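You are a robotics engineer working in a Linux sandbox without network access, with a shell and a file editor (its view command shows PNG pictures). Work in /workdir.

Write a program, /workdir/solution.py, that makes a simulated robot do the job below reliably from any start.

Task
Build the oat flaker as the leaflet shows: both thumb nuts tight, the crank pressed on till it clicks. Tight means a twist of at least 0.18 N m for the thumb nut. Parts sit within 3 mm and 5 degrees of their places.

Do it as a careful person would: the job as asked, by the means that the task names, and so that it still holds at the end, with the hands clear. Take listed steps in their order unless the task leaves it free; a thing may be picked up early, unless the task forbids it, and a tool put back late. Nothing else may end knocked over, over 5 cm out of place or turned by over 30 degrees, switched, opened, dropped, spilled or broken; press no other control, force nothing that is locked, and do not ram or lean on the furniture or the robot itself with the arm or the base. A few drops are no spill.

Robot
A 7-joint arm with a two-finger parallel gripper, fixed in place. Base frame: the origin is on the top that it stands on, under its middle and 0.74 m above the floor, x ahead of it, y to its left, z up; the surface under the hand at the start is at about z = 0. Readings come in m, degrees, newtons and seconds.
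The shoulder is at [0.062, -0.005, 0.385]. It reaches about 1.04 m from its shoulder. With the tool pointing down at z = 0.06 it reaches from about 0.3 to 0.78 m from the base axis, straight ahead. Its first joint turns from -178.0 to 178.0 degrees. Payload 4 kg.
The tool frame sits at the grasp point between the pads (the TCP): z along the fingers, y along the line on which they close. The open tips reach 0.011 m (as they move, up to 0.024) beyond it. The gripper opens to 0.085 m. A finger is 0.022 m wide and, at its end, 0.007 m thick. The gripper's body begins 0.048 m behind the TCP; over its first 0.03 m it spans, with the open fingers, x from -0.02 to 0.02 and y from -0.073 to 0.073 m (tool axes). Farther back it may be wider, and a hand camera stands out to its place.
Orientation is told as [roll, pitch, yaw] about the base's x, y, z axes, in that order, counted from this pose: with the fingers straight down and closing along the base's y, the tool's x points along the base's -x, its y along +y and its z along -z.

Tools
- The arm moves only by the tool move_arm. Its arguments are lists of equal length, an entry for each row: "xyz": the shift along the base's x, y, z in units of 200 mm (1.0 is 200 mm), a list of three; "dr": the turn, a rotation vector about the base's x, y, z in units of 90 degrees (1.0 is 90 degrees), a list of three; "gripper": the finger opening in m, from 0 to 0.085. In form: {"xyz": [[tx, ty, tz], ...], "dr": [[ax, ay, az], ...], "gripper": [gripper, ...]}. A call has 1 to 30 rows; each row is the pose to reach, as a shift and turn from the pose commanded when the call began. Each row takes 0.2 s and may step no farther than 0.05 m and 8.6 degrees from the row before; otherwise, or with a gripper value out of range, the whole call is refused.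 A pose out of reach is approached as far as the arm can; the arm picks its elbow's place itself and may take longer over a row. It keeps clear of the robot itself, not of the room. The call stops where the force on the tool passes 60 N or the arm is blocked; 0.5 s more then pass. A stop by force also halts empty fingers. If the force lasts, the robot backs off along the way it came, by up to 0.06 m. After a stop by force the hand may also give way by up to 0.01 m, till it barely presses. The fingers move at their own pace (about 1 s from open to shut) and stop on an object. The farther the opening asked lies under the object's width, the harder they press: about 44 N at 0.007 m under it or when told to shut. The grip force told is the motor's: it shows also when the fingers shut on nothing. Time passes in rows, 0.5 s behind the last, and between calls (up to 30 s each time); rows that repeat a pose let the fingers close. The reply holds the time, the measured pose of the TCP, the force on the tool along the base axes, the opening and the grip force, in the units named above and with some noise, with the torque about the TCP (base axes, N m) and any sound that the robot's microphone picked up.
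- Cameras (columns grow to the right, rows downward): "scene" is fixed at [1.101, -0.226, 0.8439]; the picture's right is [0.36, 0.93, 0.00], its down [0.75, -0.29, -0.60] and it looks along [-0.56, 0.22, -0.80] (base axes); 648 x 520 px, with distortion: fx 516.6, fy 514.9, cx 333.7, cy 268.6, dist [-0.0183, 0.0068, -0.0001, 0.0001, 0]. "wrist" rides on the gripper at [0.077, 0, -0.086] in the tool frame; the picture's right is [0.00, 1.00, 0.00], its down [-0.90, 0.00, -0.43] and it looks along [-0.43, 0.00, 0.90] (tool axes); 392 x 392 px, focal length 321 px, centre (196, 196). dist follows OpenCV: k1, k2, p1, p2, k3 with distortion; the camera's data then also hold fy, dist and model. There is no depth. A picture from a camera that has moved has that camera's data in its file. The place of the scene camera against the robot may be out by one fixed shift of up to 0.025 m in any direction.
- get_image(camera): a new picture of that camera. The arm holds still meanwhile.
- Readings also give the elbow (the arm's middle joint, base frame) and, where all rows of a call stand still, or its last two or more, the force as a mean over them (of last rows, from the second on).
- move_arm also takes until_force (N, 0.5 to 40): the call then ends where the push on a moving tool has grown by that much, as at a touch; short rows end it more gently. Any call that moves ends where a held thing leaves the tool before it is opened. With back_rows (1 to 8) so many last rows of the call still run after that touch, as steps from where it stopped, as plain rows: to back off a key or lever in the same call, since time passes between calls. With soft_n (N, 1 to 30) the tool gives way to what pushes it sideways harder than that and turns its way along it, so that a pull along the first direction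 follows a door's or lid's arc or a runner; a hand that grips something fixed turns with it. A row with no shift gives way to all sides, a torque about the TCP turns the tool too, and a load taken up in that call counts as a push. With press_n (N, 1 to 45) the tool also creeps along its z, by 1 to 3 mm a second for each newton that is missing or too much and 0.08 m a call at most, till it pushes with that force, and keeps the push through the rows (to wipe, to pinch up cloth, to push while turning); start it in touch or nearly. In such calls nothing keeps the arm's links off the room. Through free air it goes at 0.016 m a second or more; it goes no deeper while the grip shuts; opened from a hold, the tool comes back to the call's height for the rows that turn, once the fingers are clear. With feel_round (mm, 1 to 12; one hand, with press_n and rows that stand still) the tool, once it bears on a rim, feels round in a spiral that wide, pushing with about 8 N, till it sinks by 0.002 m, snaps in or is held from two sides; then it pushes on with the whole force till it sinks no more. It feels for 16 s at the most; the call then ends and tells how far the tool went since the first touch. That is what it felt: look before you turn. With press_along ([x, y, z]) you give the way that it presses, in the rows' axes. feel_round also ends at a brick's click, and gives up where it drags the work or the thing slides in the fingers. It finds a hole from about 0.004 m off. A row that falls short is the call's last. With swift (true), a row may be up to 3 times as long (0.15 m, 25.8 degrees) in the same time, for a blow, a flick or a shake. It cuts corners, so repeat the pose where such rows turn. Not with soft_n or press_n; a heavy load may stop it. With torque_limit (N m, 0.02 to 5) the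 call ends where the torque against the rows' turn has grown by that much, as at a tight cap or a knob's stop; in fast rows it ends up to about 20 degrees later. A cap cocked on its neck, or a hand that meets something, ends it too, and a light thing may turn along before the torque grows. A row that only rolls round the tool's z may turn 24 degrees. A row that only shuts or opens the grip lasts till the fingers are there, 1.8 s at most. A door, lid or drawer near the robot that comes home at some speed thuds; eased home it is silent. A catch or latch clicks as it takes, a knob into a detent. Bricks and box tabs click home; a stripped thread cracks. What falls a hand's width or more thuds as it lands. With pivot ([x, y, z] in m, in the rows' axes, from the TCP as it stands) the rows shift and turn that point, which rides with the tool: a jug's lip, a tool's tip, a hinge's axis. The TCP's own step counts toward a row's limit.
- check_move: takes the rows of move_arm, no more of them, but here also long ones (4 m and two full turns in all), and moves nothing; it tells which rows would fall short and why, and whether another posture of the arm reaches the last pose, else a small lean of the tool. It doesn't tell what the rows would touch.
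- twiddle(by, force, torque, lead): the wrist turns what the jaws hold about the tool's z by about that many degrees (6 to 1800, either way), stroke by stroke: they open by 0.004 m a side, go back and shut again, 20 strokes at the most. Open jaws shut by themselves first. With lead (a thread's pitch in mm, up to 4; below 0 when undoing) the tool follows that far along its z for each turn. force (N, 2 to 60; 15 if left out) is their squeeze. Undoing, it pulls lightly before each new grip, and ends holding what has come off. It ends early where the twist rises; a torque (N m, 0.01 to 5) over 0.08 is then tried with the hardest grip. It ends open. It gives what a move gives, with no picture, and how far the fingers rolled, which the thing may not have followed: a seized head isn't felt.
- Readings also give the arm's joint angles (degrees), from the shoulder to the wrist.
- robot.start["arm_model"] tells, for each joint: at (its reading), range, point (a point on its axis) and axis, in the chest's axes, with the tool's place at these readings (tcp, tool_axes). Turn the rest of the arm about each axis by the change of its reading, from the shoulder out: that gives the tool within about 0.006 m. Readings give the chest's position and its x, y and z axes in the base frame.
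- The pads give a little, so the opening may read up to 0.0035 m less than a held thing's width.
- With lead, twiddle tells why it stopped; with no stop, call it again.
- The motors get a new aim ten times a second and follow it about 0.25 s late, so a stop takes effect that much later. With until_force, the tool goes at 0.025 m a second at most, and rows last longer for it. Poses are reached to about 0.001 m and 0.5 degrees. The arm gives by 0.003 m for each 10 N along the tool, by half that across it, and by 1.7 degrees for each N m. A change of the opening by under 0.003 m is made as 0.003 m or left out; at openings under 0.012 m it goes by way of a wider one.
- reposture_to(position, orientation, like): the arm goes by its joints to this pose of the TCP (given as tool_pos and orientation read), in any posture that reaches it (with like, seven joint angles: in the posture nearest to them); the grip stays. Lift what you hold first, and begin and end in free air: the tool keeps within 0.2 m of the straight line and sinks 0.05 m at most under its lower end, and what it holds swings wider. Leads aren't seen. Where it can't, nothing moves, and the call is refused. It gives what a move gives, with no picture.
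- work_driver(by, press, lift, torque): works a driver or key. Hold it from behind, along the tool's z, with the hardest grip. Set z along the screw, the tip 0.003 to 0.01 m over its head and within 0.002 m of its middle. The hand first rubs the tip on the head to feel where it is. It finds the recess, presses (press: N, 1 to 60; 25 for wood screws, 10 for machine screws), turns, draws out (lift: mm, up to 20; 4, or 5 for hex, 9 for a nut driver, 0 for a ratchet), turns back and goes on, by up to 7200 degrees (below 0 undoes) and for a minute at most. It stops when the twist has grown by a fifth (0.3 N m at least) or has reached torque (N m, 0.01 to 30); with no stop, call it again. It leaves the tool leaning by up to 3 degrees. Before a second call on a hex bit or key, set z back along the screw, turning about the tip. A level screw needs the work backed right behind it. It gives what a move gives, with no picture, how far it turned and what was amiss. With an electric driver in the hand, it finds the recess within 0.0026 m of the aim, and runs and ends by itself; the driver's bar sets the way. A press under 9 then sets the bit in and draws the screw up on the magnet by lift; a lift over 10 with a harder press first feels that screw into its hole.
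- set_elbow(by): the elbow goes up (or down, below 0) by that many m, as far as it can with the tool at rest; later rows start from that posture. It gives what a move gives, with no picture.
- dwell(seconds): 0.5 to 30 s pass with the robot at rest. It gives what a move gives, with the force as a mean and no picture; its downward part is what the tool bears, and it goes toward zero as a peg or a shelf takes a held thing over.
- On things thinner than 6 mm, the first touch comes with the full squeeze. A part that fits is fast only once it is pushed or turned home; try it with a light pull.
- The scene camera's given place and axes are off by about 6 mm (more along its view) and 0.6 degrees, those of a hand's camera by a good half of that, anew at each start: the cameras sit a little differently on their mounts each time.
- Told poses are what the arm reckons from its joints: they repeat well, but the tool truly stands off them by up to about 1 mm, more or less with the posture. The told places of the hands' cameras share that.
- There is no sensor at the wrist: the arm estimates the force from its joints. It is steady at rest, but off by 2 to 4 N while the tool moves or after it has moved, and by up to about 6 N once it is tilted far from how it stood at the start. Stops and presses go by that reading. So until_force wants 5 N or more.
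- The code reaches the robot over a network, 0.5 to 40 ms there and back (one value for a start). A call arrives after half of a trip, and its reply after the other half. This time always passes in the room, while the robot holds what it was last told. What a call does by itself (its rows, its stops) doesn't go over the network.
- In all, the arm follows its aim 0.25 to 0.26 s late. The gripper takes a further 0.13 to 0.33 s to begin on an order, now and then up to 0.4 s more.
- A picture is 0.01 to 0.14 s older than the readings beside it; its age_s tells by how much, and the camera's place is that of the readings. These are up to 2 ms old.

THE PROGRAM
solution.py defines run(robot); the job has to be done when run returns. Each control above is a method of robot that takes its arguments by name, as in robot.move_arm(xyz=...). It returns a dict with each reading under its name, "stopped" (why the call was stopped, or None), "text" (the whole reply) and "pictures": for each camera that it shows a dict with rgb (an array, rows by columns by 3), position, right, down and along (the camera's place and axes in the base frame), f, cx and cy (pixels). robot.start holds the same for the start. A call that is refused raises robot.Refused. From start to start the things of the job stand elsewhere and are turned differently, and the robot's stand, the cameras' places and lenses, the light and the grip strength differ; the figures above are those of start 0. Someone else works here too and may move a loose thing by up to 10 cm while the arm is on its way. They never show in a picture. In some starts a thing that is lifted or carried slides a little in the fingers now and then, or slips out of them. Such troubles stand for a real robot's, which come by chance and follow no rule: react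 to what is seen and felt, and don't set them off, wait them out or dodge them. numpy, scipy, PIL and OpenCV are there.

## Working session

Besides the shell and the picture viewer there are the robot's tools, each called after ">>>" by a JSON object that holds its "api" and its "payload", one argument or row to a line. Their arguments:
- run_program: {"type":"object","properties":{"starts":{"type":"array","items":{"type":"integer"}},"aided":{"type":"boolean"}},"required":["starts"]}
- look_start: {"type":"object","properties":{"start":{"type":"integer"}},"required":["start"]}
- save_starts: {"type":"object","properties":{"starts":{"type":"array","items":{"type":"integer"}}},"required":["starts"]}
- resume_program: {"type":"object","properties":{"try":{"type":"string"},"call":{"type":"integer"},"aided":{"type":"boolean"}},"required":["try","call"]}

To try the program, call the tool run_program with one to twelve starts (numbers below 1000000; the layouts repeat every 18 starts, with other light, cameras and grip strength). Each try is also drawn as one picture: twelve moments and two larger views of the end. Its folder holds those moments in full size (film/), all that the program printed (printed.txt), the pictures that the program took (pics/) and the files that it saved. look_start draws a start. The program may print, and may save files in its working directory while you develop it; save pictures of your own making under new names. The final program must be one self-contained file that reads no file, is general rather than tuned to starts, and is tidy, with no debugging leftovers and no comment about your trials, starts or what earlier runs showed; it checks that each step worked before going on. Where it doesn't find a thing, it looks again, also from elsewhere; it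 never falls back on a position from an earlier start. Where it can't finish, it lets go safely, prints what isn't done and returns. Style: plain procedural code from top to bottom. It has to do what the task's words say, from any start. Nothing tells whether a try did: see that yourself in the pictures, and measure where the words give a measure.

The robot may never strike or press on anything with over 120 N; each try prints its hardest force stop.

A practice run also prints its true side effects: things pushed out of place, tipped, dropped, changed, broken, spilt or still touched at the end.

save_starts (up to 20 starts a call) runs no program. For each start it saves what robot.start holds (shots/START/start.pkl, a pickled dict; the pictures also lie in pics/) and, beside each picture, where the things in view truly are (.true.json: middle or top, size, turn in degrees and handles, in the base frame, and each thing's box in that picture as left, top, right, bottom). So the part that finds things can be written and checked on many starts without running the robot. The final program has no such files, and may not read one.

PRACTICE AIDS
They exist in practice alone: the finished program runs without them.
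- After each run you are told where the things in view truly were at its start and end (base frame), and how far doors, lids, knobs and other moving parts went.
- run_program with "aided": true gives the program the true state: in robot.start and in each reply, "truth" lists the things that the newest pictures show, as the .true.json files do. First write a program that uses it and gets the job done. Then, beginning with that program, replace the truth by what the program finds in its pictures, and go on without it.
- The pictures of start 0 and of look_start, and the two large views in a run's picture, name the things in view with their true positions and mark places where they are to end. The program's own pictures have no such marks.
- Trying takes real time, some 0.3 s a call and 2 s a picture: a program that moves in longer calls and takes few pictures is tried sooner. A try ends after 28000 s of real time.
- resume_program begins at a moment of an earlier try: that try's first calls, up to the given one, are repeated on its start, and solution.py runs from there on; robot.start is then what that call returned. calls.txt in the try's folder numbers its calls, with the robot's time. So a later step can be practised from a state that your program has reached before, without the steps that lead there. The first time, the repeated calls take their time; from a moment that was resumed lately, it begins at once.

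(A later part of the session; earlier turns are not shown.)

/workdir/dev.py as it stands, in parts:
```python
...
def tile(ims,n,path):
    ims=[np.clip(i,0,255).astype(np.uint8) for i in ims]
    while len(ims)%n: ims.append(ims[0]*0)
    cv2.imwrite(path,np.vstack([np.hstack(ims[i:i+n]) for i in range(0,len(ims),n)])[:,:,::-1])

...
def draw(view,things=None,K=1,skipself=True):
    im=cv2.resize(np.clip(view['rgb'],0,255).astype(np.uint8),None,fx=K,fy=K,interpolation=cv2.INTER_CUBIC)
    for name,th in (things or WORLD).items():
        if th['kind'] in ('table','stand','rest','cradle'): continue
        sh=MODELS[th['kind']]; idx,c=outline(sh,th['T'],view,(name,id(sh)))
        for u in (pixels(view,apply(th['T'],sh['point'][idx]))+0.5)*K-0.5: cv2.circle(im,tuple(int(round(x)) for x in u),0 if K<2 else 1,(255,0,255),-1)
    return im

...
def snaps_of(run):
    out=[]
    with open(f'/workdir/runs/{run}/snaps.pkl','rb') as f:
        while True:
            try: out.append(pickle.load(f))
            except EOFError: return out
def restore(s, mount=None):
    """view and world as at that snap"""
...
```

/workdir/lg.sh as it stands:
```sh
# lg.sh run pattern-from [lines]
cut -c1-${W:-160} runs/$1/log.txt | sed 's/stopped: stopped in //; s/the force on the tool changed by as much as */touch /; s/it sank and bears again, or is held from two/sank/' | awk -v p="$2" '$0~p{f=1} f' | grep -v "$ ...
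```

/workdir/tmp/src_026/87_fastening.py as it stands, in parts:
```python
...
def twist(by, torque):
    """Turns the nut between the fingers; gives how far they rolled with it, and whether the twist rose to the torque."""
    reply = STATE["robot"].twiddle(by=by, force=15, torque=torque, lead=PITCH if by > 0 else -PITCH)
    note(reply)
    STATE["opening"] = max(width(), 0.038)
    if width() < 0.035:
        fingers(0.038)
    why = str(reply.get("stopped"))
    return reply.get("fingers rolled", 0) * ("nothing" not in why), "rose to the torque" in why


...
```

```bash
cd /workdir && W=150 V="get_image\|let_go\|feel left [01]\|moved\|q=0\.[0-3]\|frame True" bash lg.sh 026_start52 "INSTALL nut 2" 70; for r in runs/02[56]_*; do echo $(basename $r) $(grep "twiddle\|INSTALL nut" $r/log.txt | sed "s/.*INSTALL nut/ | /; s/.*'by': \([-0-9]*\).*'torque': \([0-9.]*\).*} \(None\|the twist\|the grip\).*rolled': \([-0-9.]*\),.*/\1@\2:\4\3/; s/None//; s/the twist/!/; s/the grip/?/; s/@0.24//; s/600:600.0/6/g; s/\.0//g"); done
```

```text
878s #419 INSTALL nut 2
890s #425    recognise nut 2 q=0.75 ('[862.0 445.1 6.8]', 'up [0.0 0.0 -10.0]')
890s #425    way round margin 0.58 views 2 turned 1 up [0.0 0.0 -10.0]
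890s #425   locate nut 2 True turn[3.4 176.1 -2.4] shift[0.2 -0.6 16.5] ERR[-1.0 1.1 -0.2] tilt 180/180
890s #425   plan nut 2 None 3s
890s #425   drag False
908s #431    recognise nut 2 q=0.86 ('[862.5 444.8 6.9]', 'up [0.0 0.0 -10.0]')
908s #431    way round margin 0.56 views 2 turned 0 up [0.0 0.0 -10.0]
908s #431   locate nut 2 True turn[-0.0 -0.0 -0.0] shift[0.5 -0.2 0.1] ERR[-0.5 0.8 -0.1] tilt 180/180
908s #431   plan nut 2 None 3s
908s #431   drag False
926s #437    recognise nut 2 q=0.70 ('[860.1 443.0 6.6]', 'up [0.0 -0.0 10.0]')
926s #437    way round margin 0.33 views 2 turned 180 up [-0.0 0.0 -10.0]
926s #437   locate nut 2 True turn[-0.1 -0.1 -159.3] shift[-1.5 -0.9 -0.0] ERR[-2.0 -0.0 -0.1] tilt 180/180
926s #437   plan nut 2 cost 21.2 x3 w25 G[0.0 -15.5 -9.5] dir[0.0 8.7 5.0] tilts 60,30 open 39 2s
946s #448    grip q=0.82 turn[0.0 -0.0 0.0] shift[1.6 0.1 -0.0] ERR[0.1 -2.1 -1.6] tilt 180/180
946s #448   take nut 2 True w 0.0252 F 39.1
959s #452    grip q=0.81 turn[-0.0 -0.0 -0.0] shift[-0.5 0.1 0.0] ERR[-0.8 -0.3 -0.9] tilt 90/90
966s #457   set_down True
972s #461    recognise nut 2 q=0.90 ('[246.9 349.4 27.4]', 'up [0.0 -10.0 0.0]')
972s #461    way round margin 0.24 views 2 turned 5 up [-0.9 -10.0 0.0]
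983s #465    recognise nut 2 q=0.93 ('[247.0 349.1 26.9]', 'up [10.0 -0.0 0.0]')
983s #465    way round margin 0.29 views 4 turned 5 up [10.0 -0.9 0.0]
983s #465   locate nut 2 True turn[42.7 -73.4 -0.0] shift[-0.8 1.4 -0.6] ERR[-1.1 0.8 -0.2] tilt 90/90
983s #465   plan nut 2 cost 15.6 x3 w25 G[0.0 -21.8 9.0] dir[0.0 10.0 -0.0] tilts 5,0 open 39 2s
1005s #473    grip q=0.79 turn[0.0 0.0 0.0] shift[-0.8 0.2 0.0] ERR[0.3 -1.4 0.2] tilt 90/90
1005s #473   take nut 2 True w 0.0252 F 39.1
1006s #475    grip q=0.80 turn[0.0 0.0 0.0] shift[-0.0 0.1 0.0] ERR[0.3 -1.4 -0.0] tilt 90/90
1012s #480   set_down True
1016s #484    recognise nut 2 q=0.98 ('[248.7 349.4 27.1]', 'up [-0.0 -10.0 -0.0]')
1016s #484    way round margin 0.29 views 2 turned 5 up [-0.9 -10.0 -0.0]
1016s #484   locate nut 2 True turn[-2.4 4.2 0.5] shift[1.5 2.2 -0.2] ERR[-1.1 0.5 -0.2] tilt 90/90
1016s #484   plan nut 2 cost 15.6 x3 w25 G[0.0 -21.8 9.0] dir[0.0 10.0 -0.0] tilts 5,0 open 39 2s
1032s #492    grip q=0.79 turn[0.0 0.0 0.0] shift[-0.4 0.1 0.0] ERR[0.4 -1.6 0.5] tilt 90/90
1032s #492   take nut 2 True w 0.0252 F 39.0
1033s #494    grip q=0.79 turn[0.0 0.0 0.0] shift[-0.0 0.1 0.0] ERR[0.1 -0.9 0.2] tilt 90/90
1040s #499   set_down True
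1043s #503    recognise nut 2 q=0.98 ('[246.9 347.1 26.8]', 'up [-0.0 -10.0 0.0]')
1043s #503    way round margin 0.26 views 2 turned 5 up [-0.9 -10.0 -0.0]
1043s #503   locate nut 2 True turn[-2.5 4.1 0.4] shift[-0.6 0.7 0.1] ERR[-1.0 0.1 -0.2] tilt 90/90
1043s #503   plan nut 2 cost 15.6 x3 w25 G[0.0 -21.8 9.0] dir[0.0 10.0 -0.0] tilts 5,0 open 39 2s
1060s #511    grip q=0.80 turn[0.0 -0.0 0.0] shift[-0.7 0.2 -0.0] ERR[0.2 -1.7 -0.5] tilt 90/90
1060s #511   take nut 2 True w 0.0252 F 38.7
1060s #513    grip q=0.79 turn[0.0 0.0 0.0] shift[-0.0 0.1 0.0] ERR[0.3 -1.4 -0.6] tilt 90/90
1067s #518   set_down True
1071s #522    recognise nut 2 q=0.99 ('[244.1 346.2 27.1]', 'up [0.0 -10.0 -0.0]')
1071s #522    way round margin 0.31 views 2 turned 5 up [0.9 -10.0 0.0]
1071s #522   locate nut 2 True turn[2.7 -4.2 -0.1] shift[-3.5 -0.6 -0.3] ERR[-0.9 0.1 -0.2] tilt 90/90
1071s #522   plan nut 2 cost 15.5 x3 w25 G[0.0 -21.8 9.0] dir[0.0 10.0 -0.0] tilts 5,0 open 39 2s
1088s #530    grip q=0.78 turn[-0.0 0.0 -0.0] shift[-0.8 0.2 0.0] ERR[0.3 -1.8 -0.4] tilt 90/90
1088s #530   take nut 2 True w 0.0256 F 38.8
1089s #532    grip q=0.81 turn[-0.0 0.0 -0.0] shift[-0.0 0.1 0.0] ERR[0.4 -1.4 0.4] tilt 90/90
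1095s #537   set_down True
1098s #541    recognise nut 2 q=0.96 ('[241.1 344.2 27.2]', 'up [-0.0 -10.0 -0.0]')
1098s #541    way round margin 0.31 views 2 turned 5 up [-0.9 -10.0 0.0]
1098s #541   locate nut 2 True turn[-2.4 4.2 0.7] shift[-6.6 -2.5 -0.4] ERR[-1.1 1.1 -0.2] tilt 90/90
1098s #541   plan nut 2 cost 15.6 x3 w25 G[0.0 -21.8 9.0] dir[0.0 10.0 -0.0] tilts 5,0 open 39 2s
1114s #548    grip q=0.81 turn[0.0 0.0 0.0] shift[-1.0 0.2 0.0] ERR[0.9 -1.1 0.2] tilt 90/90
1114s #548   take nut 2 True w 0.0252 F 38.6
1115s #550    grip q=0.79 turn[0.0 0.0 0.0] shift[-0.1 0.1 0.0] ERR[0.3 -1.1 -0.5] tilt 90/90
1121s #554   set_down True
1124s #558    recognise nut 2 q=0.97 ('[246.5 347.5 27.0]', 'up [-0.0 -10.0 0.0]')
1124s #558    way round margin 0.29 views 2 turned 5 up [0.9 -10.0 0.0]
1124s #558   locate nut 2 True turn[2.5 -4.5 0.2] shift[-0.9 0.5 -0.1] ERR[-1.5 0.5 -0.2] tilt 90/90
1124s #558   plan nut 2 cost 15.6 x3 w25 G[0.0 -21.8 9.0] dir[0.0 10.0 -0.0] tilts 5,0 open 39 2s
1140s #565    grip q=0.81 turn[0.0 0.0 0.0] shift[-1.2 0.1 0.0] ERR[1.0 -0.9 -0.4] tilt 90/90
1140s #565   take nut 2 True w 0.0252 F 38.8
1141s #567    grip q=0.81 turn[0.0 0.0 0.0] shift[-0.0 0.1 0.0] ERR[0.7 -0.9 0.0] tilt 90/90
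1147s #571   set_down True
1151s #575    recognise nut 2 q=0.94 ('[247.0 347.9 26.7]', 'up [0.0 -10.0 0.0]')
025_start0 | 1 360:360 720:720 720:720 720:352! 40@0.34:1! | 2 360:360 720:720 720:720 720:382! 40@0.34:40 40@0.26:0!
025_start1 | 1 360:360 720:720 720:720 720:351! 40@0.34:2! | 2 360:360 720:720 720:720 720:361! 40@0.34:2!
025_start10
025_start11 | 1 360:360 720:720 720:720 720:342! 40@0.34:2! | 2 360:360 720:720 720:720 720:342! 40@0.34:2!
025_start13 | 1 360:360 720:720 720:720 720:370! 40@0.34:40 40@0.26:0! | 2 360:360 720:720 720:720 720:342! 40@0.34:40 40@0.26:1!
025_start16 | 1 360:360 720:720 720:720 720:342! 40@0.34:1! | 2 360:360 720:720 720:720 720:342! 40@0.34:40 40@0.26:21? 1322s #524 twiddle {'by': 40, 'force': 15, 'torque': 0.21, 'lead': 1.25} the jaws are shut, and hold nothing {'fingers rolled': 0, 'strokes': 0} w 0 tq [01, -07, -0.25]
025_start2 | 1 360:360 720:720 720:720 720:332! 40@0.34:40 40@0.26:40 40@0.21:1! | 2 360:360 720:720 720:720 720:342! 40@0.34:40 40@0.26:40 40@0.21:0!
025_start3 | 1 360:360 720:720 720:720 720:342! 40@0.34:40 40@0.26:29! | 2 360:360 720:720 720:720 720:342! 40@0.34:40 40@0.26:40 40@0.21:11!
025_start5
025_start6 | 1 360:360 720:720 720:720 720:361! 40@0.34:1! | 2 360:360 720:720 720:720 720:342! 40@0.34:2!
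025_start7 | 1 360:360 720:720 720:720 720:332! 40@0.34:1! | 2 360:360 720:720 720:720 720:342! 40@0.34:2!
025_start8 | 1 360:360 720:720 720:720 720:351! 40@0.34:2! | 2 360:360 720:720 720:720 720:361! 40@0.34:1!
026_start38
026_start40
026_start41 | 1 120:120 360:360 6 6 600:472! 40@0.34:27! | 2 120:120 360:360 6 6 600:482! 40@0.34:40 40@0.26:40 40@0.21:1!
026_start42
026_start45
026_start46 | 1 120:120 360:360 6 6 600:462! 40@0.34:2! | 2 120:120 360:360 6 6 600:501! 40@0.34:1!
026_start47 | 1 120:120 360:360 6 6 600:462! 40@0.34:1! | 2 120:120 360:360 6 6 600:452! 40@0.34:2!
026_start48
026_start49 | 1 120:120 360:360 6 6 600:466! 40@0.34:1! | 2 120:120 360:360 6 6 600:462! 40@0.34:1!
026_start50 | 1 120:120 360:360 6 6 600:471! 40@0.34:40 40@0.26:40 40@0.21:1! | 2 120:120 360:360 6 6 600:482! 40@0.34:40 40@0.26:40 40@0.21:40 40@0.19:40 -200@0.6:-200 120:120 360:0? -200@0.6:-200 120:120 360:0?
026_start52 | 1 120:120 360:360 6 6 600:461! 40@0.34:1! | 2
026_start53 | 1 120:120 360:360 6 6 600:462! 40@0.34:2! | 2 120:120 360:360 6 6 600:452! 40@0.34:1!
```

```bash
cd /workdir && cat src/70_grips.py src/20_parts.py
```

```text
# ---------------------------------------------------------------- grips

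def cloud(xs, ys, zs):
    """Points a millimetre apart that fill a line or a rectangle."""
    spans = [np.arange(span[0], span[-1] + 0.01) for span in map(np.atleast_1d, (xs, ys, zs))]
    return np.stack(np.meshgrid(*spans), -1).reshape(-1, 3) * MM


def grips_on(kind, closing, approach, across, contact, spots, depths, pitches, offsets=(0,), cost=0.0):
    """Tool poses, in a part's frame, whose pads cover enough of the contact points (lengths in mm).

    The pads close along one axis; their tips go so deep past a spot, from a direction pitched about that axis.
    Where they touch a round part along a line, they must also cover some way to both sides of it."""
    found, shape, tip = [], MODELS[kind], tip_reach(across * MM)
    line_contact = (np.ptp(contact, axis=0) > 0).sum() == 1
    aside = 2 * MM * line_contact * unit(np.cross(closing, contact[-1] - contact[0]))
    for side, spot, pitch, depth, offset in itertools.product((1, -1), spots, pitches, depths, offsets):
        z = spin(closing, pitch) @ approach
        R = np.c_[np.cross(side * closing, z), side * closing, z]
        G = pose(np.array(spot) * MM + z * (depth * MM - tip) + R[:, 0] * offset * MM, R)
        on_pad = apply(inverse(G), contact + np.array([ORIGIN, aside, -aside])[:, None])
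        inside = (np.abs(on_pad[..., 0]) < 10.51 * MM) & (on_pad[..., 2] < tip) & (on_pad[..., 2] > tip - 28 * MM)
        on_pad = on_pad[0, inside.all(0)]
        size = len(on_pad) if line_contact else 0.8 * np.sqrt(len(on_pad))
        if size < 5:
            continue
        centre = on_pad.mean(0)
        if distance(hand_shape((across + 3) * MM)["whole"], apply(inverse(G), shape["skin"])).min() > 0.9 * MM:
            lever = apply(G, centre) - shape["middle"]
            found.append({"G": G, "width": across * MM, "centre": centre, "off middle": np.hypot(*lever[:2]),
                          "cost": cost + 10 / min(size, 14) + 25 * np.linalg.norm(lever) + 30 * abs(centre[0])})
    return found


def grips_of(kind):
    """All ways to hold a kind of part."""
    if "grips" in MODELS[kind]:
        return MODELS[kind]["grips"]
    around, upper = range(0, 360, 15), range(-60, 61, 15)
    if kind in ("bearing", "keeper"):
        high = 21 if kind == "bearing" else 12
        spots = [(0, y, high / 2) for y in (0, 18, 37)]
        top = cloud((-7, 7), (-47, 47), high / 2)
        top = top[(np.abs(np.abs(top[:, 1]) - 15.5 * MM) > 4.5 * MM) | (kind == "keeper")]
        found = (grips_on(kind, X, -Z, 16, cloud(0, (-47, 47), (0.5, high)), spots, (high / 2 - 3, 0.5, -2), around)
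                 + grips_on(kind, Z, X, high, top, spots, (5, 1, -2), around))
    elif kind == "scoop":
        found = grips_on(kind, X, -Z, 58, cloud(0, (-38, 38), (2, 35)), [(0, y, 28) for y in (0, 25, -25)],
                         (12, 4), range(-60, 61, 15))
        for y in (-41.6, 41.6):
            found += grips_on(kind, Y, -Z, 2.4, cloud((-24, 24), y, (16, 35.5)), [(0, y, 30)], (0.5, 8, -2),
                              range(-45, 46, 15), (0, 10, -10))
        for roll in (0, 15, -15, 30, -30):
            found += grips_on(kind, spin(Y, roll) @ X, spin(Y, roll) @ -Z, 15.8, cloud(0, (-59, -53), 20),
                              [(0, -58, 20)], (8,), upper, cost=1)
    elif kind == "bridge":
        found = grips_on(kind, Y, -Z, 48, cloud((-55, 55), 0, (0.5, 7.5)), [(x, 0, 4) for x in (0, 20, 40)],
                         (5, 2, 0), range(-45, 46, 15))
    elif kind == "nut":
        rim = cloud(0, 0, (4.4, 13.5))
        found = grips_on(kind, X, -Z, 25.4, rim, [(0, 0, 9)], (5, 2.5), range(0, 181, 15), (0, 5, -5))
        for low, pitches in ((1.6, (30, 45, 60)), (12.2, (120, 135, 150))):
            found += grips_on(kind, X, -Z, 25.4, rim, [(0, y, low) for y in (0, 2, -2)], (0,), pitches, (11, -11))
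    elif kind == "hopper":
        found = grips_on(kind, X, -Z, 58, cloud(0, 0, (43, 65)), [(0, 0, 54)], (8, 2), range(0, 181, 15))
    elif kind == "lid":
        found = (grips_on(kind, X, -Z, 21.6, cloud(0, 0, (19.5, 30.5)), [(0, 0, 25)], (7, 3), range(0, 61, 15), (0, 4, -4))
                 + grips_on(kind, X, -Z, 58.6, cloud(0, 0, (6, 11)), [(0, 0, 8.5)], (4,), range(0, 181, 15), cost=1))
    elif kind == "crank":
        found = []
        for roll in (0, 15, -15, 165, 180, 195):
            found += grips_on(kind, spin(X, roll) @ Z, spin(X, roll) @ Y, 20, cloud((1, 21), 0, 0), [(4, 0, 0), (1, 0, 0)],
                              (6, 3.5), (-30, -15, -7, 0, 7, 15, 30), (0, 2, -2))
    else:
        face = cloud(0, (-14, 14), (-14, 14))
        found = (grips_on(kind, X, -Z, 64, face[np.linalg.norm(face, axis=1) < 14 * MM], [(0, 0, 10)], (4.5,), (0,),
                          (0, 3.5, -3.5), cost=0.5)
                 + grips_on(kind, Y, -Z, 30, cloud((-31, 31), 0, 0), [(0, 0, 0)], (7,), range(-45, 46, 15)))
    MODELS[kind]["grips"] = {key: np.array([grip[key] for grip in found]) for key in found[0]}
    return MODELS[kind]["grips"]


def symmetries(kind):
    """The turns that leave a part looking as before."""
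    if kind in ROUND:
        return [turn(Z, a) for a in range(0, 360, 15)]
    if "roller" in kind:
        return [turn(X, a) @ turn(Z, b) for a in range(0, 360, 5) for b in (0, 180)[:1 + (kind == "idle roller")]]
    same = [turn(Z, a) for a in (0, 180)[:1 + (kind in ("bearing", "keeper", "bridge"))]]
    if kind in ("keeper", "bridge"):
        same += [pose(2 * MODELS[kind]["middle"]) @ turn(Y, 180) @ T for T in same]
    return same


def hand_clearance(tools, opening, skip=(), extra=(), limit=0.01):
    """The least distance between the hand, at any of the tool poses, and the known and extra things."""
    hand = hand_shape(opening)
    tools = np.reshape(tools, (-1, 4, 4))
    least = clearance(hand["fine"] @ tools[:, :3, :3].transpose(0, 2, 1) + tools[:, None, :3, 3], skip, limit)
    things = [(thing["kind"], thing["T"]) for name, thing in WORLD.items() if name not in skip] + list(extra)
    for (kind, T), tool_pose in itertools.product(things, tools):
        shape, relative = MODELS[kind], inverse(tool_pose) @ T
        if least > 0 and "skin" in shape and distance(hand["whole"], apply(relative, [shape["middle"]]))[0] < shape["radius"]:
            least = min(least, distance(hand["whole"], apply(relative, shape["skin"])).min())
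    return least


# ---------------------------------------------------------------- planning how to get a part to its seat

BACK_OFF = 0.05


def stop_at(kind, T, cost=0.0, seat=None):
    """A pose where a part is taken or left, with the tool's pose and a first cost for each grip there."""
    grips = grips_of(kind)
    tools = (T @ np.array(symmetries(kind)))[:, None] @ grips["G"]
    costs = np.full(tools.shape[:2], cost, float)
    tilt = np.degrees(np.arccos(np.clip(-tools[..., 2, 2], -1, 1)))
    lowest = (tools[..., 2, 3] + tip_reach(grips["width"]) * tools[..., 2, 2] - 0.011 * np.abs(tools[..., 2, 0])
              - (grips["width"] / 2 + 0.007) * np.abs(tools[..., 2, 1]))
    floor = BOARD_TOP if apply(T, MODELS[kind]["corners"])[:, 2].min() > BOARD_TOP - MM else 0
    costs += (tilt / 40) ** 2 + 1.5 * tools[..., 2, 0].clip(-1, 0) ** 2
    for failed in STATE["failed"]:
        costs += 2.5 * ((np.abs(tools - failed)[..., :3, :] < (0.2, 0.2, 0.2, 0.012)).all((-1, -2)))
    costs[(tilt > 92) | (lowest < floor + MM)] = np.inf
    if seat and kind in ("bearing", "keeper", "bridge"):
        costs += (grips["off middle"] / 0.015) ** 2
    if seat and kind == "nut":
        costs[:, (grips["G"][:, 2, 2] > -0.999) | (np.abs(grips["centre"][:, 0]) > MM)] = np.inf
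    open_ = np.isfinite(costs)
    if open_.any():
        q, ok = postures(tools[open_])
        costs[open_] += np.where(ok, 0.12 * (q[:, 4] ** 2 + q[:, 6] ** 2) + 3 * (np.abs(q[:, 3] - 1.45) - 0.75).clip(0) ** 2
                                 + 2 * q[:, 2] ** 2, np.inf)
    return {"T": T, "tools": tools, "costs": costs, "openings": {}, "seat": seat}


def way_in(T, seat):
    """The tool poses that lead to a tool pose: along the fingers, or along a seat's path."""
    if seat is None:
        return [shifted(T, -BACK_OFF * T[:3, 2]), T]
    return [shifted(T, shift) for shift in seat["path"]] + [T]


def try_out(name, kind, stop, variant, grip):
    """What the tightness of the room costs for one grip at one stop, and how wide to open there."""
    T, across, seat = stop["tools"][variant, grip], grips_of(kind)["width"][grip], stop["seat"]
    if clearance(apply(T, hand_shape(across + 6 * MM)["fine"]), (name,), 2 * MM) < MM:
        return np.inf, None
    ins, outs = way_in(T, seat), way_in(T, None)
    ways = ins, outs, [T, shifted(T, 0.07 * Z)], [outs[0], shifted(outs[0], 0.07 * Z)]
    paths = [np.concatenate([line(a, b, 0.02) for a, b in zip(way, way[1:])]) for way in ways]
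    q, ok = postures(ins[0])
    if not ok[0] or not line_reachable(np.concatenate(paths), q[0]):
        return np.inf, None
    others = [other for other in WORLD if other not in FLOOR]
    if hand_clearance(T, across, others) < 1.2 * MM:
        return np.inf, None
    best = (np.inf, None)
    for play in (3 * MM,) if seat else (7 * MM, 4 * MM):
        opening = min(0.085, max(0.0125, across + 2 * play))
        room = hand_clearance(paths[1], opening, FLOOR + (name,))
        if room < MM or hand_clearance(paths[1], opening, others, [(kind, stop["T"])]) < MM:
            continue
        if seat:
            room = min(room, hand_clearance(paths[0], across, (name,)))
            load = apply(inverse(T) @ stop["T"], MODELS[kind]["skin"])
            if clearance(np.array([apply(at, load) for at in paths[0]]), (name, "frame")) < 2 * MM:
                continue
        if room >= MM:
            best = min(best, (3.5 * max(0, 1 - room / (7 * MM)) ** 2 + 0.6 * (play == 4 * MM), opening))
            if room > 6 * MM:
                break
    return best


def chosen(kind, stop, variant, grip):
    T = stop["tools"][variant, grip]
    return {"tool": T, "part": T @ inverse(grips_of(kind)["G"][grip]), "opening": stop["openings"][variant, grip],
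            "seat": stop["seat"]}


def best_stop(name, stops, grip):
    """The cheapest of the stops at which the hand can leave a part that it holds by a given grip."""
    options = sorted((cost, k, variant) for k, stop in enumerate(stops) for variant, cost in enumerate(stop["costs"][:, grip]))
    for cost, k, variant in options:
        if np.isfinite(cost):
            cost, stops[k]["openings"][variant, grip] = try_out(name, KINDS[name], stops[k], variant, grip)
            if np.isfinite(cost):
                return chosen(KINDS[name], stops[k], variant, grip)
    return None


def cheapest_plan(name, kind, first, between, seats):
    """The first transfer on the cheapest way from a stop to one of the seats, by any of the stops between."""
    stops = [first] + between + seats
    grip_costs = grips_of(kind)["cost"] + 2.5
    table = np.array([stop["costs"].min(0) for stop in stops])
    for _ in range(1500):
        remaining = np.r_[np.full(1 + len(between), np.inf), np.zeros(len(seats))]
        for _ in range(4):
            onward = table[1:] + remaining[1:, None]
            total = table[:1 + len(between)] + grip_costs + onward.min(0)
            remaining[:1 + len(between)] = total.min(1)
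        if not np.isfinite(remaining[0]):
            return None
        steps, here = [], 0
        while here <= len(between) and len(steps) < 8:
            grip = total[here].argmin()
            steps += [(here, grip), (1 + onward[:, grip].argmin(), grip)]
            here = steps[-1][0]
        steps = [(k, stops[k]["costs"][:, grip].argmin(), grip) for k, grip in steps]
        untried = [(k, variant, grip) for k, variant, grip in steps if (variant, grip) not in stops[k]["openings"]]
        if not untried:
            take, leave = [chosen(kind, stops[k], variant, grip) for k, variant, grip in steps[:2]]
            grips, grip = grips_of(kind), steps[0][2]
            hold = {"index": grip, "grip": inverse(grips["G"][grip]), "width": grips["width"][grip],
                    "centre": grips["centre"][grip]}
            return {"take": take, "leave": leave, "hold": hold, "cost": remaining[0], "transfers": len(steps) // 2}
        for k, variant, grip in untried:
            cost, stops[k]["openings"][variant, grip] = try_out(name, kind, stops[k], variant, grip)
            stops[k]["costs"][variant, grip] += cost
            table[k, grip] = stops[k]["costs"][:, grip].min()
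    return None


def free_spots(name):
    """Places on the board with room round them and within easy reach, the best first."""
    spots = apply(WORLD["board"]["T"], np.mgrid[-0.38:0.38:39j, -0.07:0.07:8j, BOARD_TOP:BOARD_TOP:1j].reshape(3, -1).T)
    room = np.array([clearance(spot + np.outer((0.005, 0.06), Z), FLOOR + (name,), 0.11) for spot in spots])
    merit = np.where(room > min(0.04, MODELS[KINDS[name]]["radius"] + 0.012), room, -np.inf)
    merit -= 0.25 * np.abs(np.linalg.norm(spots, axis=1) - 0.52)
    best = []
    while len(best) < 3 and np.isfinite(merit.max()):
        best.append(spots[merit.argmax()])
        merit[np.linalg.norm(spots - best[-1], axis=1) < 0.07] = -np.inf
    return best


def resting_stops(name, spot):
    """The poses in which a part can be left at a spot, to be taken again by another grip."""
    kind, stops = KINDS[name], []
    shape = MODELS[kind]
    for side in UNDERSIDES[kind]:
        upright_round = kind in ROUND and abs(side[2]) == 1
        for yaw in range(0, 360, 360 if upright_round else 30) if np.abs(side).max() == 1 else ():
            R = spin(Z, yaw) @ aligning(side, -Z)
            T = pose(spot - R @ shape["middle"], R)
            T = shifted(T, Z * (BOARD_TOP - apply(T, shape["corners"])[:, 2].min()))
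            if clearance(apply(T, shape["skin"]), FLOOR + (name,)) > 8 * MM:
                stops.append(stop_at(kind, T))
    return stops


def plan_for(name):
    """How to take a part and where to leave it next: in one of the seats, or on the board in another pose."""
    kind = KINDS[name]
    first = stop_at(kind, WORLD[name]["T"])
    goals = [stop_at(kind, seat["T"], seat["cost"], seat) for seat in seats_for(kind)]
    best = cheapest_plan(name, kind, first, [], goals)
    for spot in free_spots(name) if best is None or best["cost"] > 11 else ():
        plan = cheapest_plan(name, kind, first, resting_stops(name, spot), goals)
        if plan and (best is None or plan["cost"] < best["cost"]):
            best = plan
        if plan:
            break
    return best


# ---------------------------------------------------------------- the seats (mm, in the frame's axes)

def join(name, home, T):
    """Makes a seated part one with the frame's model; T is its pose in the frame's axes."""
    STATE["seated"][name] = {"kind": KINDS[name], "home": home, "T": T}
    WORLD.pop(name, None)
    MODELS["frame"] = joined(MODELS["frame"], MODELS[KINDS[name]], T)


def free_homes(kind):
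    """Where a kind of part belongs and none of its kind sits yet."""
    places = {"scoop": [(0, -6, 15.5)], "bearing": [(-42, 0, 71.2), (42, 0, 71.2)], "idle roller": [(0, 15.5, 87.3)],
              "drive roller": [(0, -15.5, 87.3)], "keeper": [(-42, 0, 92.2), (42, 0, 92.2)], "bridge": [(0, 0, 104.2)],
              "nut": [(-42, 0, 112.2), (42, 0, 112.2)], "hopper": [(0, 0, 105.2)], "lid": [(0, 0, 165.2)],
              "crank": [(63, -15.5, 87.3)]}
    taken = [part["home"][:2, 3] / MM for part in STATE["seated"].values() if part["kind"] == kind]
    return [pose(np.array(place) * MM) for place in places[kind] if all(np.linalg.norm(at - place[:2]) > 5 for at in taken)]


def seats_for(kind):
    """The free seats of a kind of part: where it is let go, and the shifts that lead there.

    A keeper is taken on down by the spare height, until it sits or the finger tips touch the rollers."""
    frame, seats = WORLD["frame"]["T"], []
    for home in free_homes(kind):
        above = 129 - home[2, 3] / MM
        if kind == "scoop":
            ways = [(pose(), [(0, -out, 125), (0, -out, 20), (0, -out, 1.5), (0, 0, 1.5)], cost)
                    for out, cost in ((60, 0), (40, 1), (20, 2))]
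        elif kind == "crank":
            ways = [(pose(out * MM * X) @ turn(X, a), [(34 - out, 0, 0), (22 - out, 0, 0)], out + 2 + abs(a) / 60)
                    for a in range(-90, 91, 15) for out in (-2, 0.5, 3, 6)]
        elif kind == "nut":
            ways = [(pose(8 * MM * Z), [(0, 0, 30), (0, 0, 9)], 0)]
        elif kind in ("hopper", "lid"):
            ways = [(pose(), [(0, 0, 40), (0, 0, 12)], 0)]
        elif "roller" in kind:
            ways = [(pose(high * MM * Z), [(0, 0, 70), (0, 0, 22)], 0.15 * high) for high in (0, 2.5)]
        else:
            ways = [(pose(high * MM * Z), [(0, 0, above + 20 - high), (0, 0, above - high)], 0.15 * high)
                    for high in ((0, 3, 5.5) if kind == "keeper" else (0,))]
        for change, path, cost in ways:
            seats.append({"home": home, "T": frame @ home @ change, "cost": cost, "shifts": np.array(path) * MM,
                          "path": np.array(path) * MM @ frame[:3, :3].T, "spare": change[2, 3] * (kind == "keeper")})
    return seats


# ---------------------------------------------------------------- the parts (mm)

ORIGIN = np.zeros(3)
BOARD_TOP = 14 * MM


def holes(axis, height, places):
    """The rims, on both faces, of upright holes at (place along the axis, radius)."""
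    return [(circle(axis * at + Z * z, Z, r), Z * side) for at, r in places for z, side in ((0, -1), (height, 1))]


def frame_model():
    solids = [box((-70, 70), (-60, 60), (0, 15.3), "black"), box((-31.2, 31.2), (38.2, 50), (15.3, 60.4), "wood")]
    for side in (-1, 1):
        solids.append(box(sorted((side * 31.2, side * 52.8)), (-49.8, 49.8), (15.3, 71.2), "wood"))
        for y, radius, top in ((-36, 2.9, 101.8), (0, 3.9, 124), (36, 2.9, 101.8)):
            foot = np.array([side * 42, y, 0])
            solids += [cone(foot, Z, (71.2, top - 1), radius, "steel", 16),
                       cone(foot, Z, (top - 1, top), (radius, radius - 1), "steel", 16)]
    return model(solids, spacing=3 * MM)


def scoop_model():
    xs, ys = (-29, 29), (-42.8, 42.8)
    return model([solid(rounded(xs, ys, 0, 4), rounded(xs, ys, 36, 4), "green"),
                  cone(Z * 20, -Y, (42.8, 52), 3.8, "wood"), cone(Z * 20, -Y, (52, 59.7), 7.9, "wood")],
                 [(rounded((-26.6, 26.6), (-40.4, 40.4), 36, 2), Z)])


def bearing_model():
    blocks = [box((-8, 8), ys, (12.5, 21), "white") for ys in ((-48, -20), (-11, 11), (20, 48))]
    return model([box((-8, 8), (-48, 48), (0, 12.5), "white")] + blocks,
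                 holes(Y, 21, ((-36, 3.5), (0, 4.5), (36, 3.5))))


def roller_model(colour, end):
    return model([cone(ORIGIN, X, (-32, 32), 15, colour), cone(ORIGIN, X, (-51.7, -32), 3.9, "steel", 16),
                  cone(ORIGIN, X, (32, end), 3.9, "steel", 16)])


def lathe_model(colour, sections, rims=()):
    return model([cone(ORIGIN, Z, span, radii, colour, 36) for span, radii in sections],
                 [(circle(Z * z, Z, r, 36), Z * side) for z, r, side in rims])


MODELS = {
    "frame": frame_model(),
    "scoop": scoop_model(),
    "bearing": bearing_model(),
    "idle roller": roller_model("steel", 51.7),
    "drive roller": roller_model("brass", 77.5),
    "keeper": model([box((-8, 8), (-48, 48), (0, 12), "black")], holes(Y, 12, ((-36, 3.5), (0, 4.5), (36, 3.5)))),
    "bridge": model([box((-56, 56), (-24, 24), (0, 8), "wood")], holes(X, 8, ((-42, 4.6), (0, 15.7), (42, 4.6)))),
    "nut": lathe_model("brass", (((0, 4), 8), ((4, 13.8), 12.7)), ((0, 4.6, -1), (13.8, 4.6, 1))),
    "hopper": lathe_model("green", (((0, 7), 14.7), ((7, 21), 20.5), ((21, 42.5), (20.5, 29)), ((42.5, 66), 29)),
                          ((66, 25.9, 1),)),
    "lid": lathe_model("wood", (((0, 6), 25), ((6, 11), 29.3), ((11, 19), 8.1), ((19, 31), 10.8))),
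    "crank": model([cone(ORIGIN, X, (0, 22.2), 10, "steel"), box((16.7, 20.7), (-5.9, 5.9), (-52, 0), "steel")]
                   + [cone(-Z * 50, X, span, radii, "red") for span, radii in
                      (((20.7, 22.6), (7.8, 9.65)), ((22.6, 50.8), 9.65), ((50.8, 52.7), (9.65, 7.8)))],
                   [(circle(ORIGIN, X, 4.4), -X)]),
    "board": model([solid(*[rounded((-430, 430), (-120, 120), z, 20) for z in (0, 14)], "board")], spacing=10 * MM),
    "leaflet": model([solid(*[[(x, 0, 0), (x, 134, 265), (x, 140, 265), (x, 193, 0)] for x in (-210, 210)], "white")],
                     spacing=10 * MM),
    "table": model([box((-2000, 2000), (-2000, 2000), (-300, 0))], spacing=1),
    "stand": model([box((-115, 115), (-135, 220), (0, 103)), cone(X * 60, Z, (103, 440), 55, sides=12),
                    cone(np.array([-75, 160, 0]), Z, (103, 900), 50, sides=12)], spacing=1),
    "rest": model([box((-45, 45), (-18, 18), (0, 8))], spacing=1),
    "cradle": model([box((-12, 12), (-18, 18), (0, 4))], spacing=1),
    "room": model([box(sorted((side * near, side * 1500)), (-700, 700), (0, high))
                   for side in (-1, 1) for near, high in ((565, 125), (800, 500))], spacing=1),
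    "unknown": model([box((-520, 520), (-420, 420), (0, 275))], spacing=1),
}
ROUND = ("nut", "hopper", "lid")
KINDS = {name: name.rstrip(" 12") for name in (
    "frame", "scoop", "hopper", "crank", "drive roller", "bridge", "lid", "nut 1", "nut 2", "keeper 1", "keeper 2",
    "bearing 1", "bearing 2", "idle roller")}

FLOOR = ("table", "board")
WORLD = {}


def put(name, kind, T):
    WORLD[name] = {"kind": kind, "T": T}


def shape_of(name):
    return MODELS[WORLD[name]["kind"]]


def middle_of(name):
    return apply(WORLD[name]["T"], shape_of(name)["middle"])


def off_board(point):
    """How far a point lies beyond the board's edge, seen from above (below zero: within it)."""
    return (np.abs(apply(inverse(WORLD["board"]["T"]), point)[:2]) - (0.43, 0.12)).max()


def surface(solids, spacing):
    """Points spread over the faces of solids."""
    def between(a, b):
        count = int(np.ceil(np.linalg.norm(b - a, axis=-1).max() / spacing)) + 1
        return np.linspace(a, b, count)

    points = []
    for s in solids:
        a, b = np.split(s["corners"], 2)
        for i in range(len(a)):
            j = (i + 1) % len(a)
            edge = between(np.array([a[i], b[i]]), np.array([a[j], b[j]]))
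            points.append(between(edge[:, 0], edge[:, 1]).reshape(-1, 3))
            points += [between(edge[:, k], ring.mean(0) + 0 * edge[:, k]).reshape(-1, 3) for k, ring in enumerate((a, b))]
    points = np.vstack(points)
    _, first = np.unique(np.round(points / spacing), axis=0, return_index=True)
    return np.vstack([points[first]] + [s["corners"] for s in solids if len(s["corners"]) <= 16])


def clearance(points, skip=(), limit=0.03):
    """The least distance of the points from the known things, up to the limit."""
    points = points.reshape(-1, 3)
    low, high = points.min(0) - limit, points.max(0) + limit
    least = limit
    for name, thing in WORLD.items():
        if name in skip:
            continue
        shape = MODELS[thing["kind"]]
        corners = apply(thing["T"], shape["corners"])
        a, b = corners.min(0), corners.max(0)
        if (a > high).any() or (b < low).any():
            continue
        near = points[((points > a - least) & (points < b + least)).all(1)]
        if len(near):
            least = min(least, distance(shape, apply(inverse(thing["T"]), near)).min())
        if least < 0:
            break
    return least


# ---------------------------------------------------------------- the hand (mm, tool frame)

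HAND_SHAPES = {}


def tip_reach(opening):
    """How far the finger tips stand out beyond the tool's centre."""
    return np.sqrt(0.0571 ** 2 - (opening / 2 - 0.005) ** 2) - 0.0323


def hand_shape(opening):
    """The hand at an opening: its fingers as a model, and fine and coarse points on all of it."""
    key = round(opening / MM)
    if key not in HAND_SHAPES:
        half, tip = key / 2, tip_reach(key * MM) / MM
        pads, links = [], []
        for side in (-1, 1):
            pads += [box((-11, 11), sorted((side * half, side * (half + 7.5))), (tip - 37.5, tip)),
                     box((-8, 8), sorted((side * (half + 7.5), side * (half + 13.5))), (tip - 37.5, tip - 6))]
            outline = np.float32([(half + 1, tip - 38), (half + 14, tip - 36), (half + 32, tip - 42),
                                  (63 + 0.2 * half, -62 - 0.6 * half), (60, -98), (8, -98)])
            outline = cv2.convexHull(outline)[:, 0].astype(float)
            links.append(solid(*[[(x, side * y, z) for y, z in outline] for x in (-19.5, 19.5)]))
        palm = [(-22, -48), (22, -48), (43, -80), (43, -100), (-43, -100), (-43, -80)]
        links.append(solid(*[[(x, y, z) for y, z in palm] for x in (-19.5, 19.5)]))
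        body = [cone(ORIGIN, Z, (-280, -95), 40, sides=16), box((-57, -30), (-15, 15), (-124, -83)),
                box((35, 99), (-16, 16), (-125, -80)), box((35, 81), (-48, 48), (-170, -134))]
        HAND_SHAPES[key] = {
            "model": model(pads + links, spacing=1), "whole": model(pads + links + body, spacing=1),
            "fine": np.vstack([surface(pads, 3 * MM), surface(links, 6 * MM), surface(body, 12 * MM)]),
            "coarse": np.vstack([surface(pads, 9 * MM), surface(links + body, 18 * MM)])}
    return HAND_SHAPES[key]


for part_shape in MODELS.values():
    part_shape["patches"] = patches(part_shape, 150 if part_shape["radius"] < 0.08 else 400)
    if part_shape["radius"] < 0.15:
        part_shape["skin"] = surface(part_shape["solids"], 5 * MM)
scoop_skin = MODELS["scoop"]["skin"]
MODELS["scoop"]["skin"] = scoop_skin[(np.abs(scoop_skin[:, :2]) > (0.026, 0.04)).any(1) | (scoop_skin[:, 2] < MM)]
BARE_FRAME = MODELS["frame"]
```

```bash
cd /workdir && cat > t33.py <<'E'
exec(open('dev.py').read())
import sys
run=sys.argv[1]; ns=eval(sys.argv[2]); K=int(sys.argv[3]) if len(sys.argv)>3 else 1
S=[s for s in snaps_of(run) if s['n'] in ns]
print([s['n'] for s in S])
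ims=[]
for s in S:
    v=restore(s); im=draw(v,K=K) if '-o' in sys.argv else cv2.resize(np.clip(v['rgb'],0,255).astype(np.uint8),None,fx=K,fy=K,interpolation=cv2.INTER_CUBIC)
    cv2.putText(im,str(s['n']),(5,15),0,0.5,(255,255,0),1); ims.append(im)
tile(ims,min(len(ims),4 if K==1 else 2),'tmp/v.png')
E
python t33.py 026_start42 "range(222,250)"
```

```text
[222, 224, 233, 235, 237, 239, 241, 243, 245, 247, 249]
```

View /workdir/tmp/v.png

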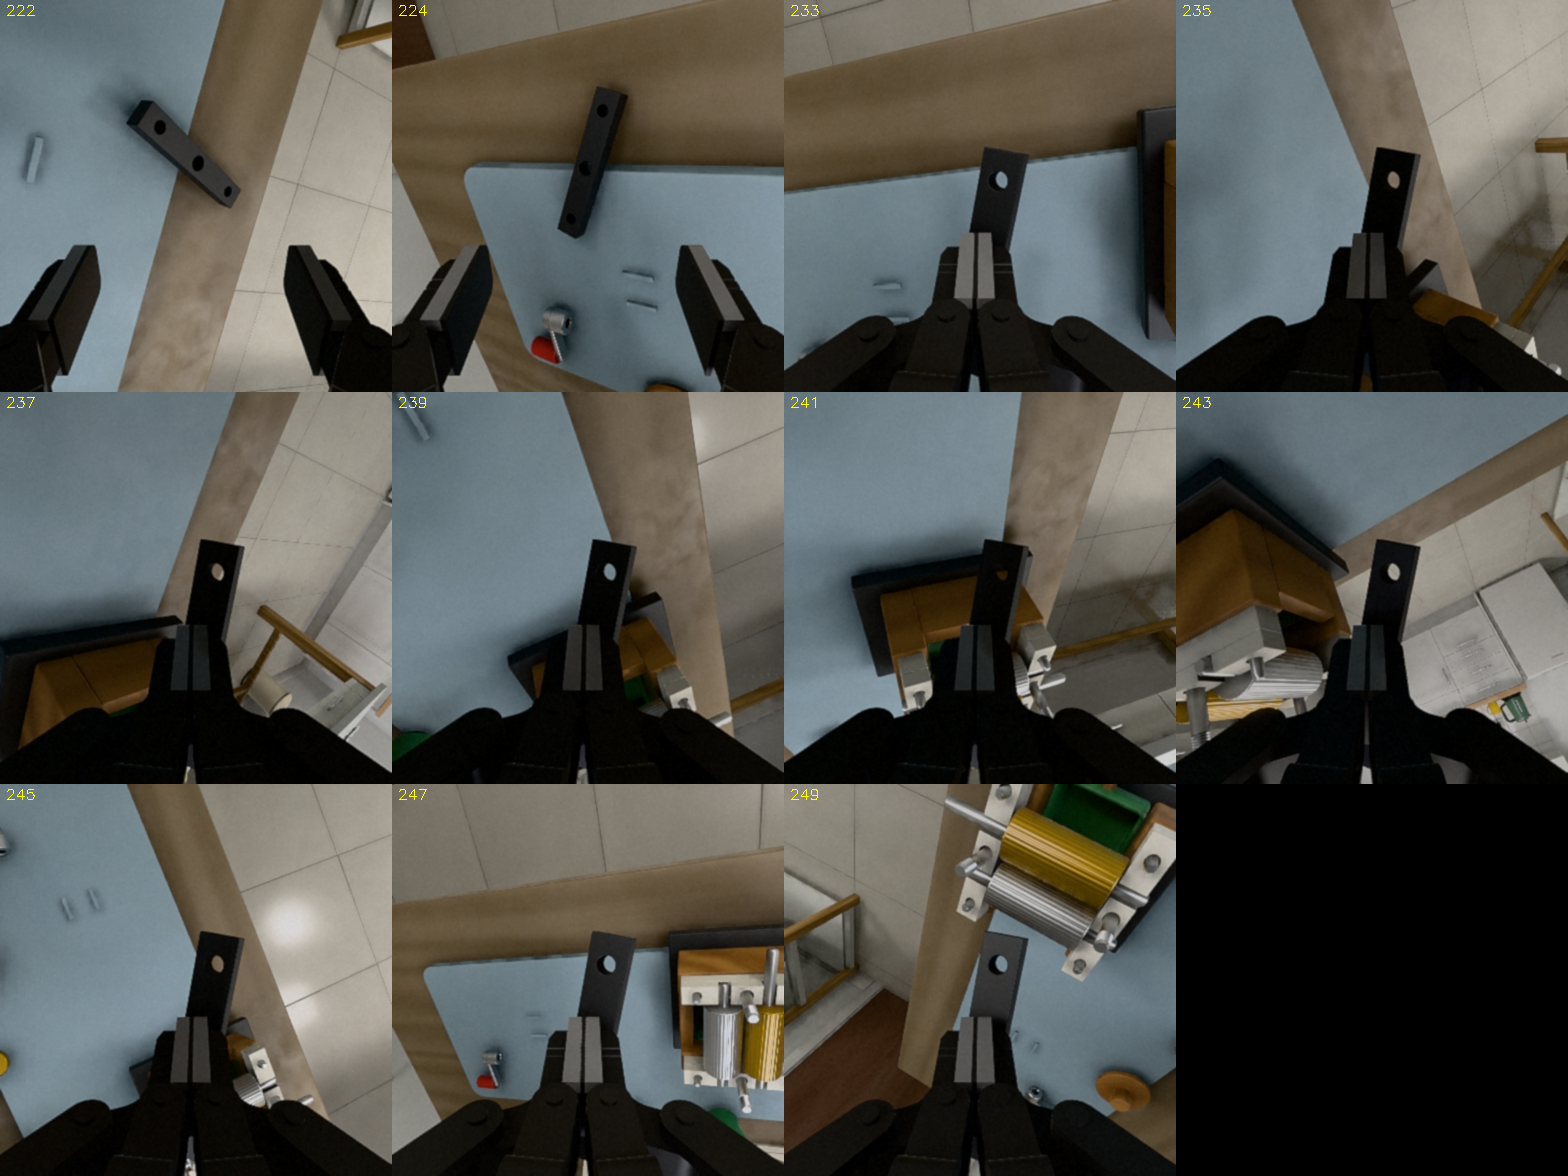

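```bash
cd /workdir
python t33.py 026_start47 "[529,531,535,540,544,548,554,559,565,567,569,571]" 1 -o; cp tmp/v.png tmp/v1.png; python t33.py 026_start40 "range(361,392)" 1 -o
```

```text
[529, 531, 540, 544, 548, 554, 559, 565, 567, 569, 571]
[361, 366, 368, 370, 372, 374, 376, 378, 380, 382, 384, 386, 388, 390]
```

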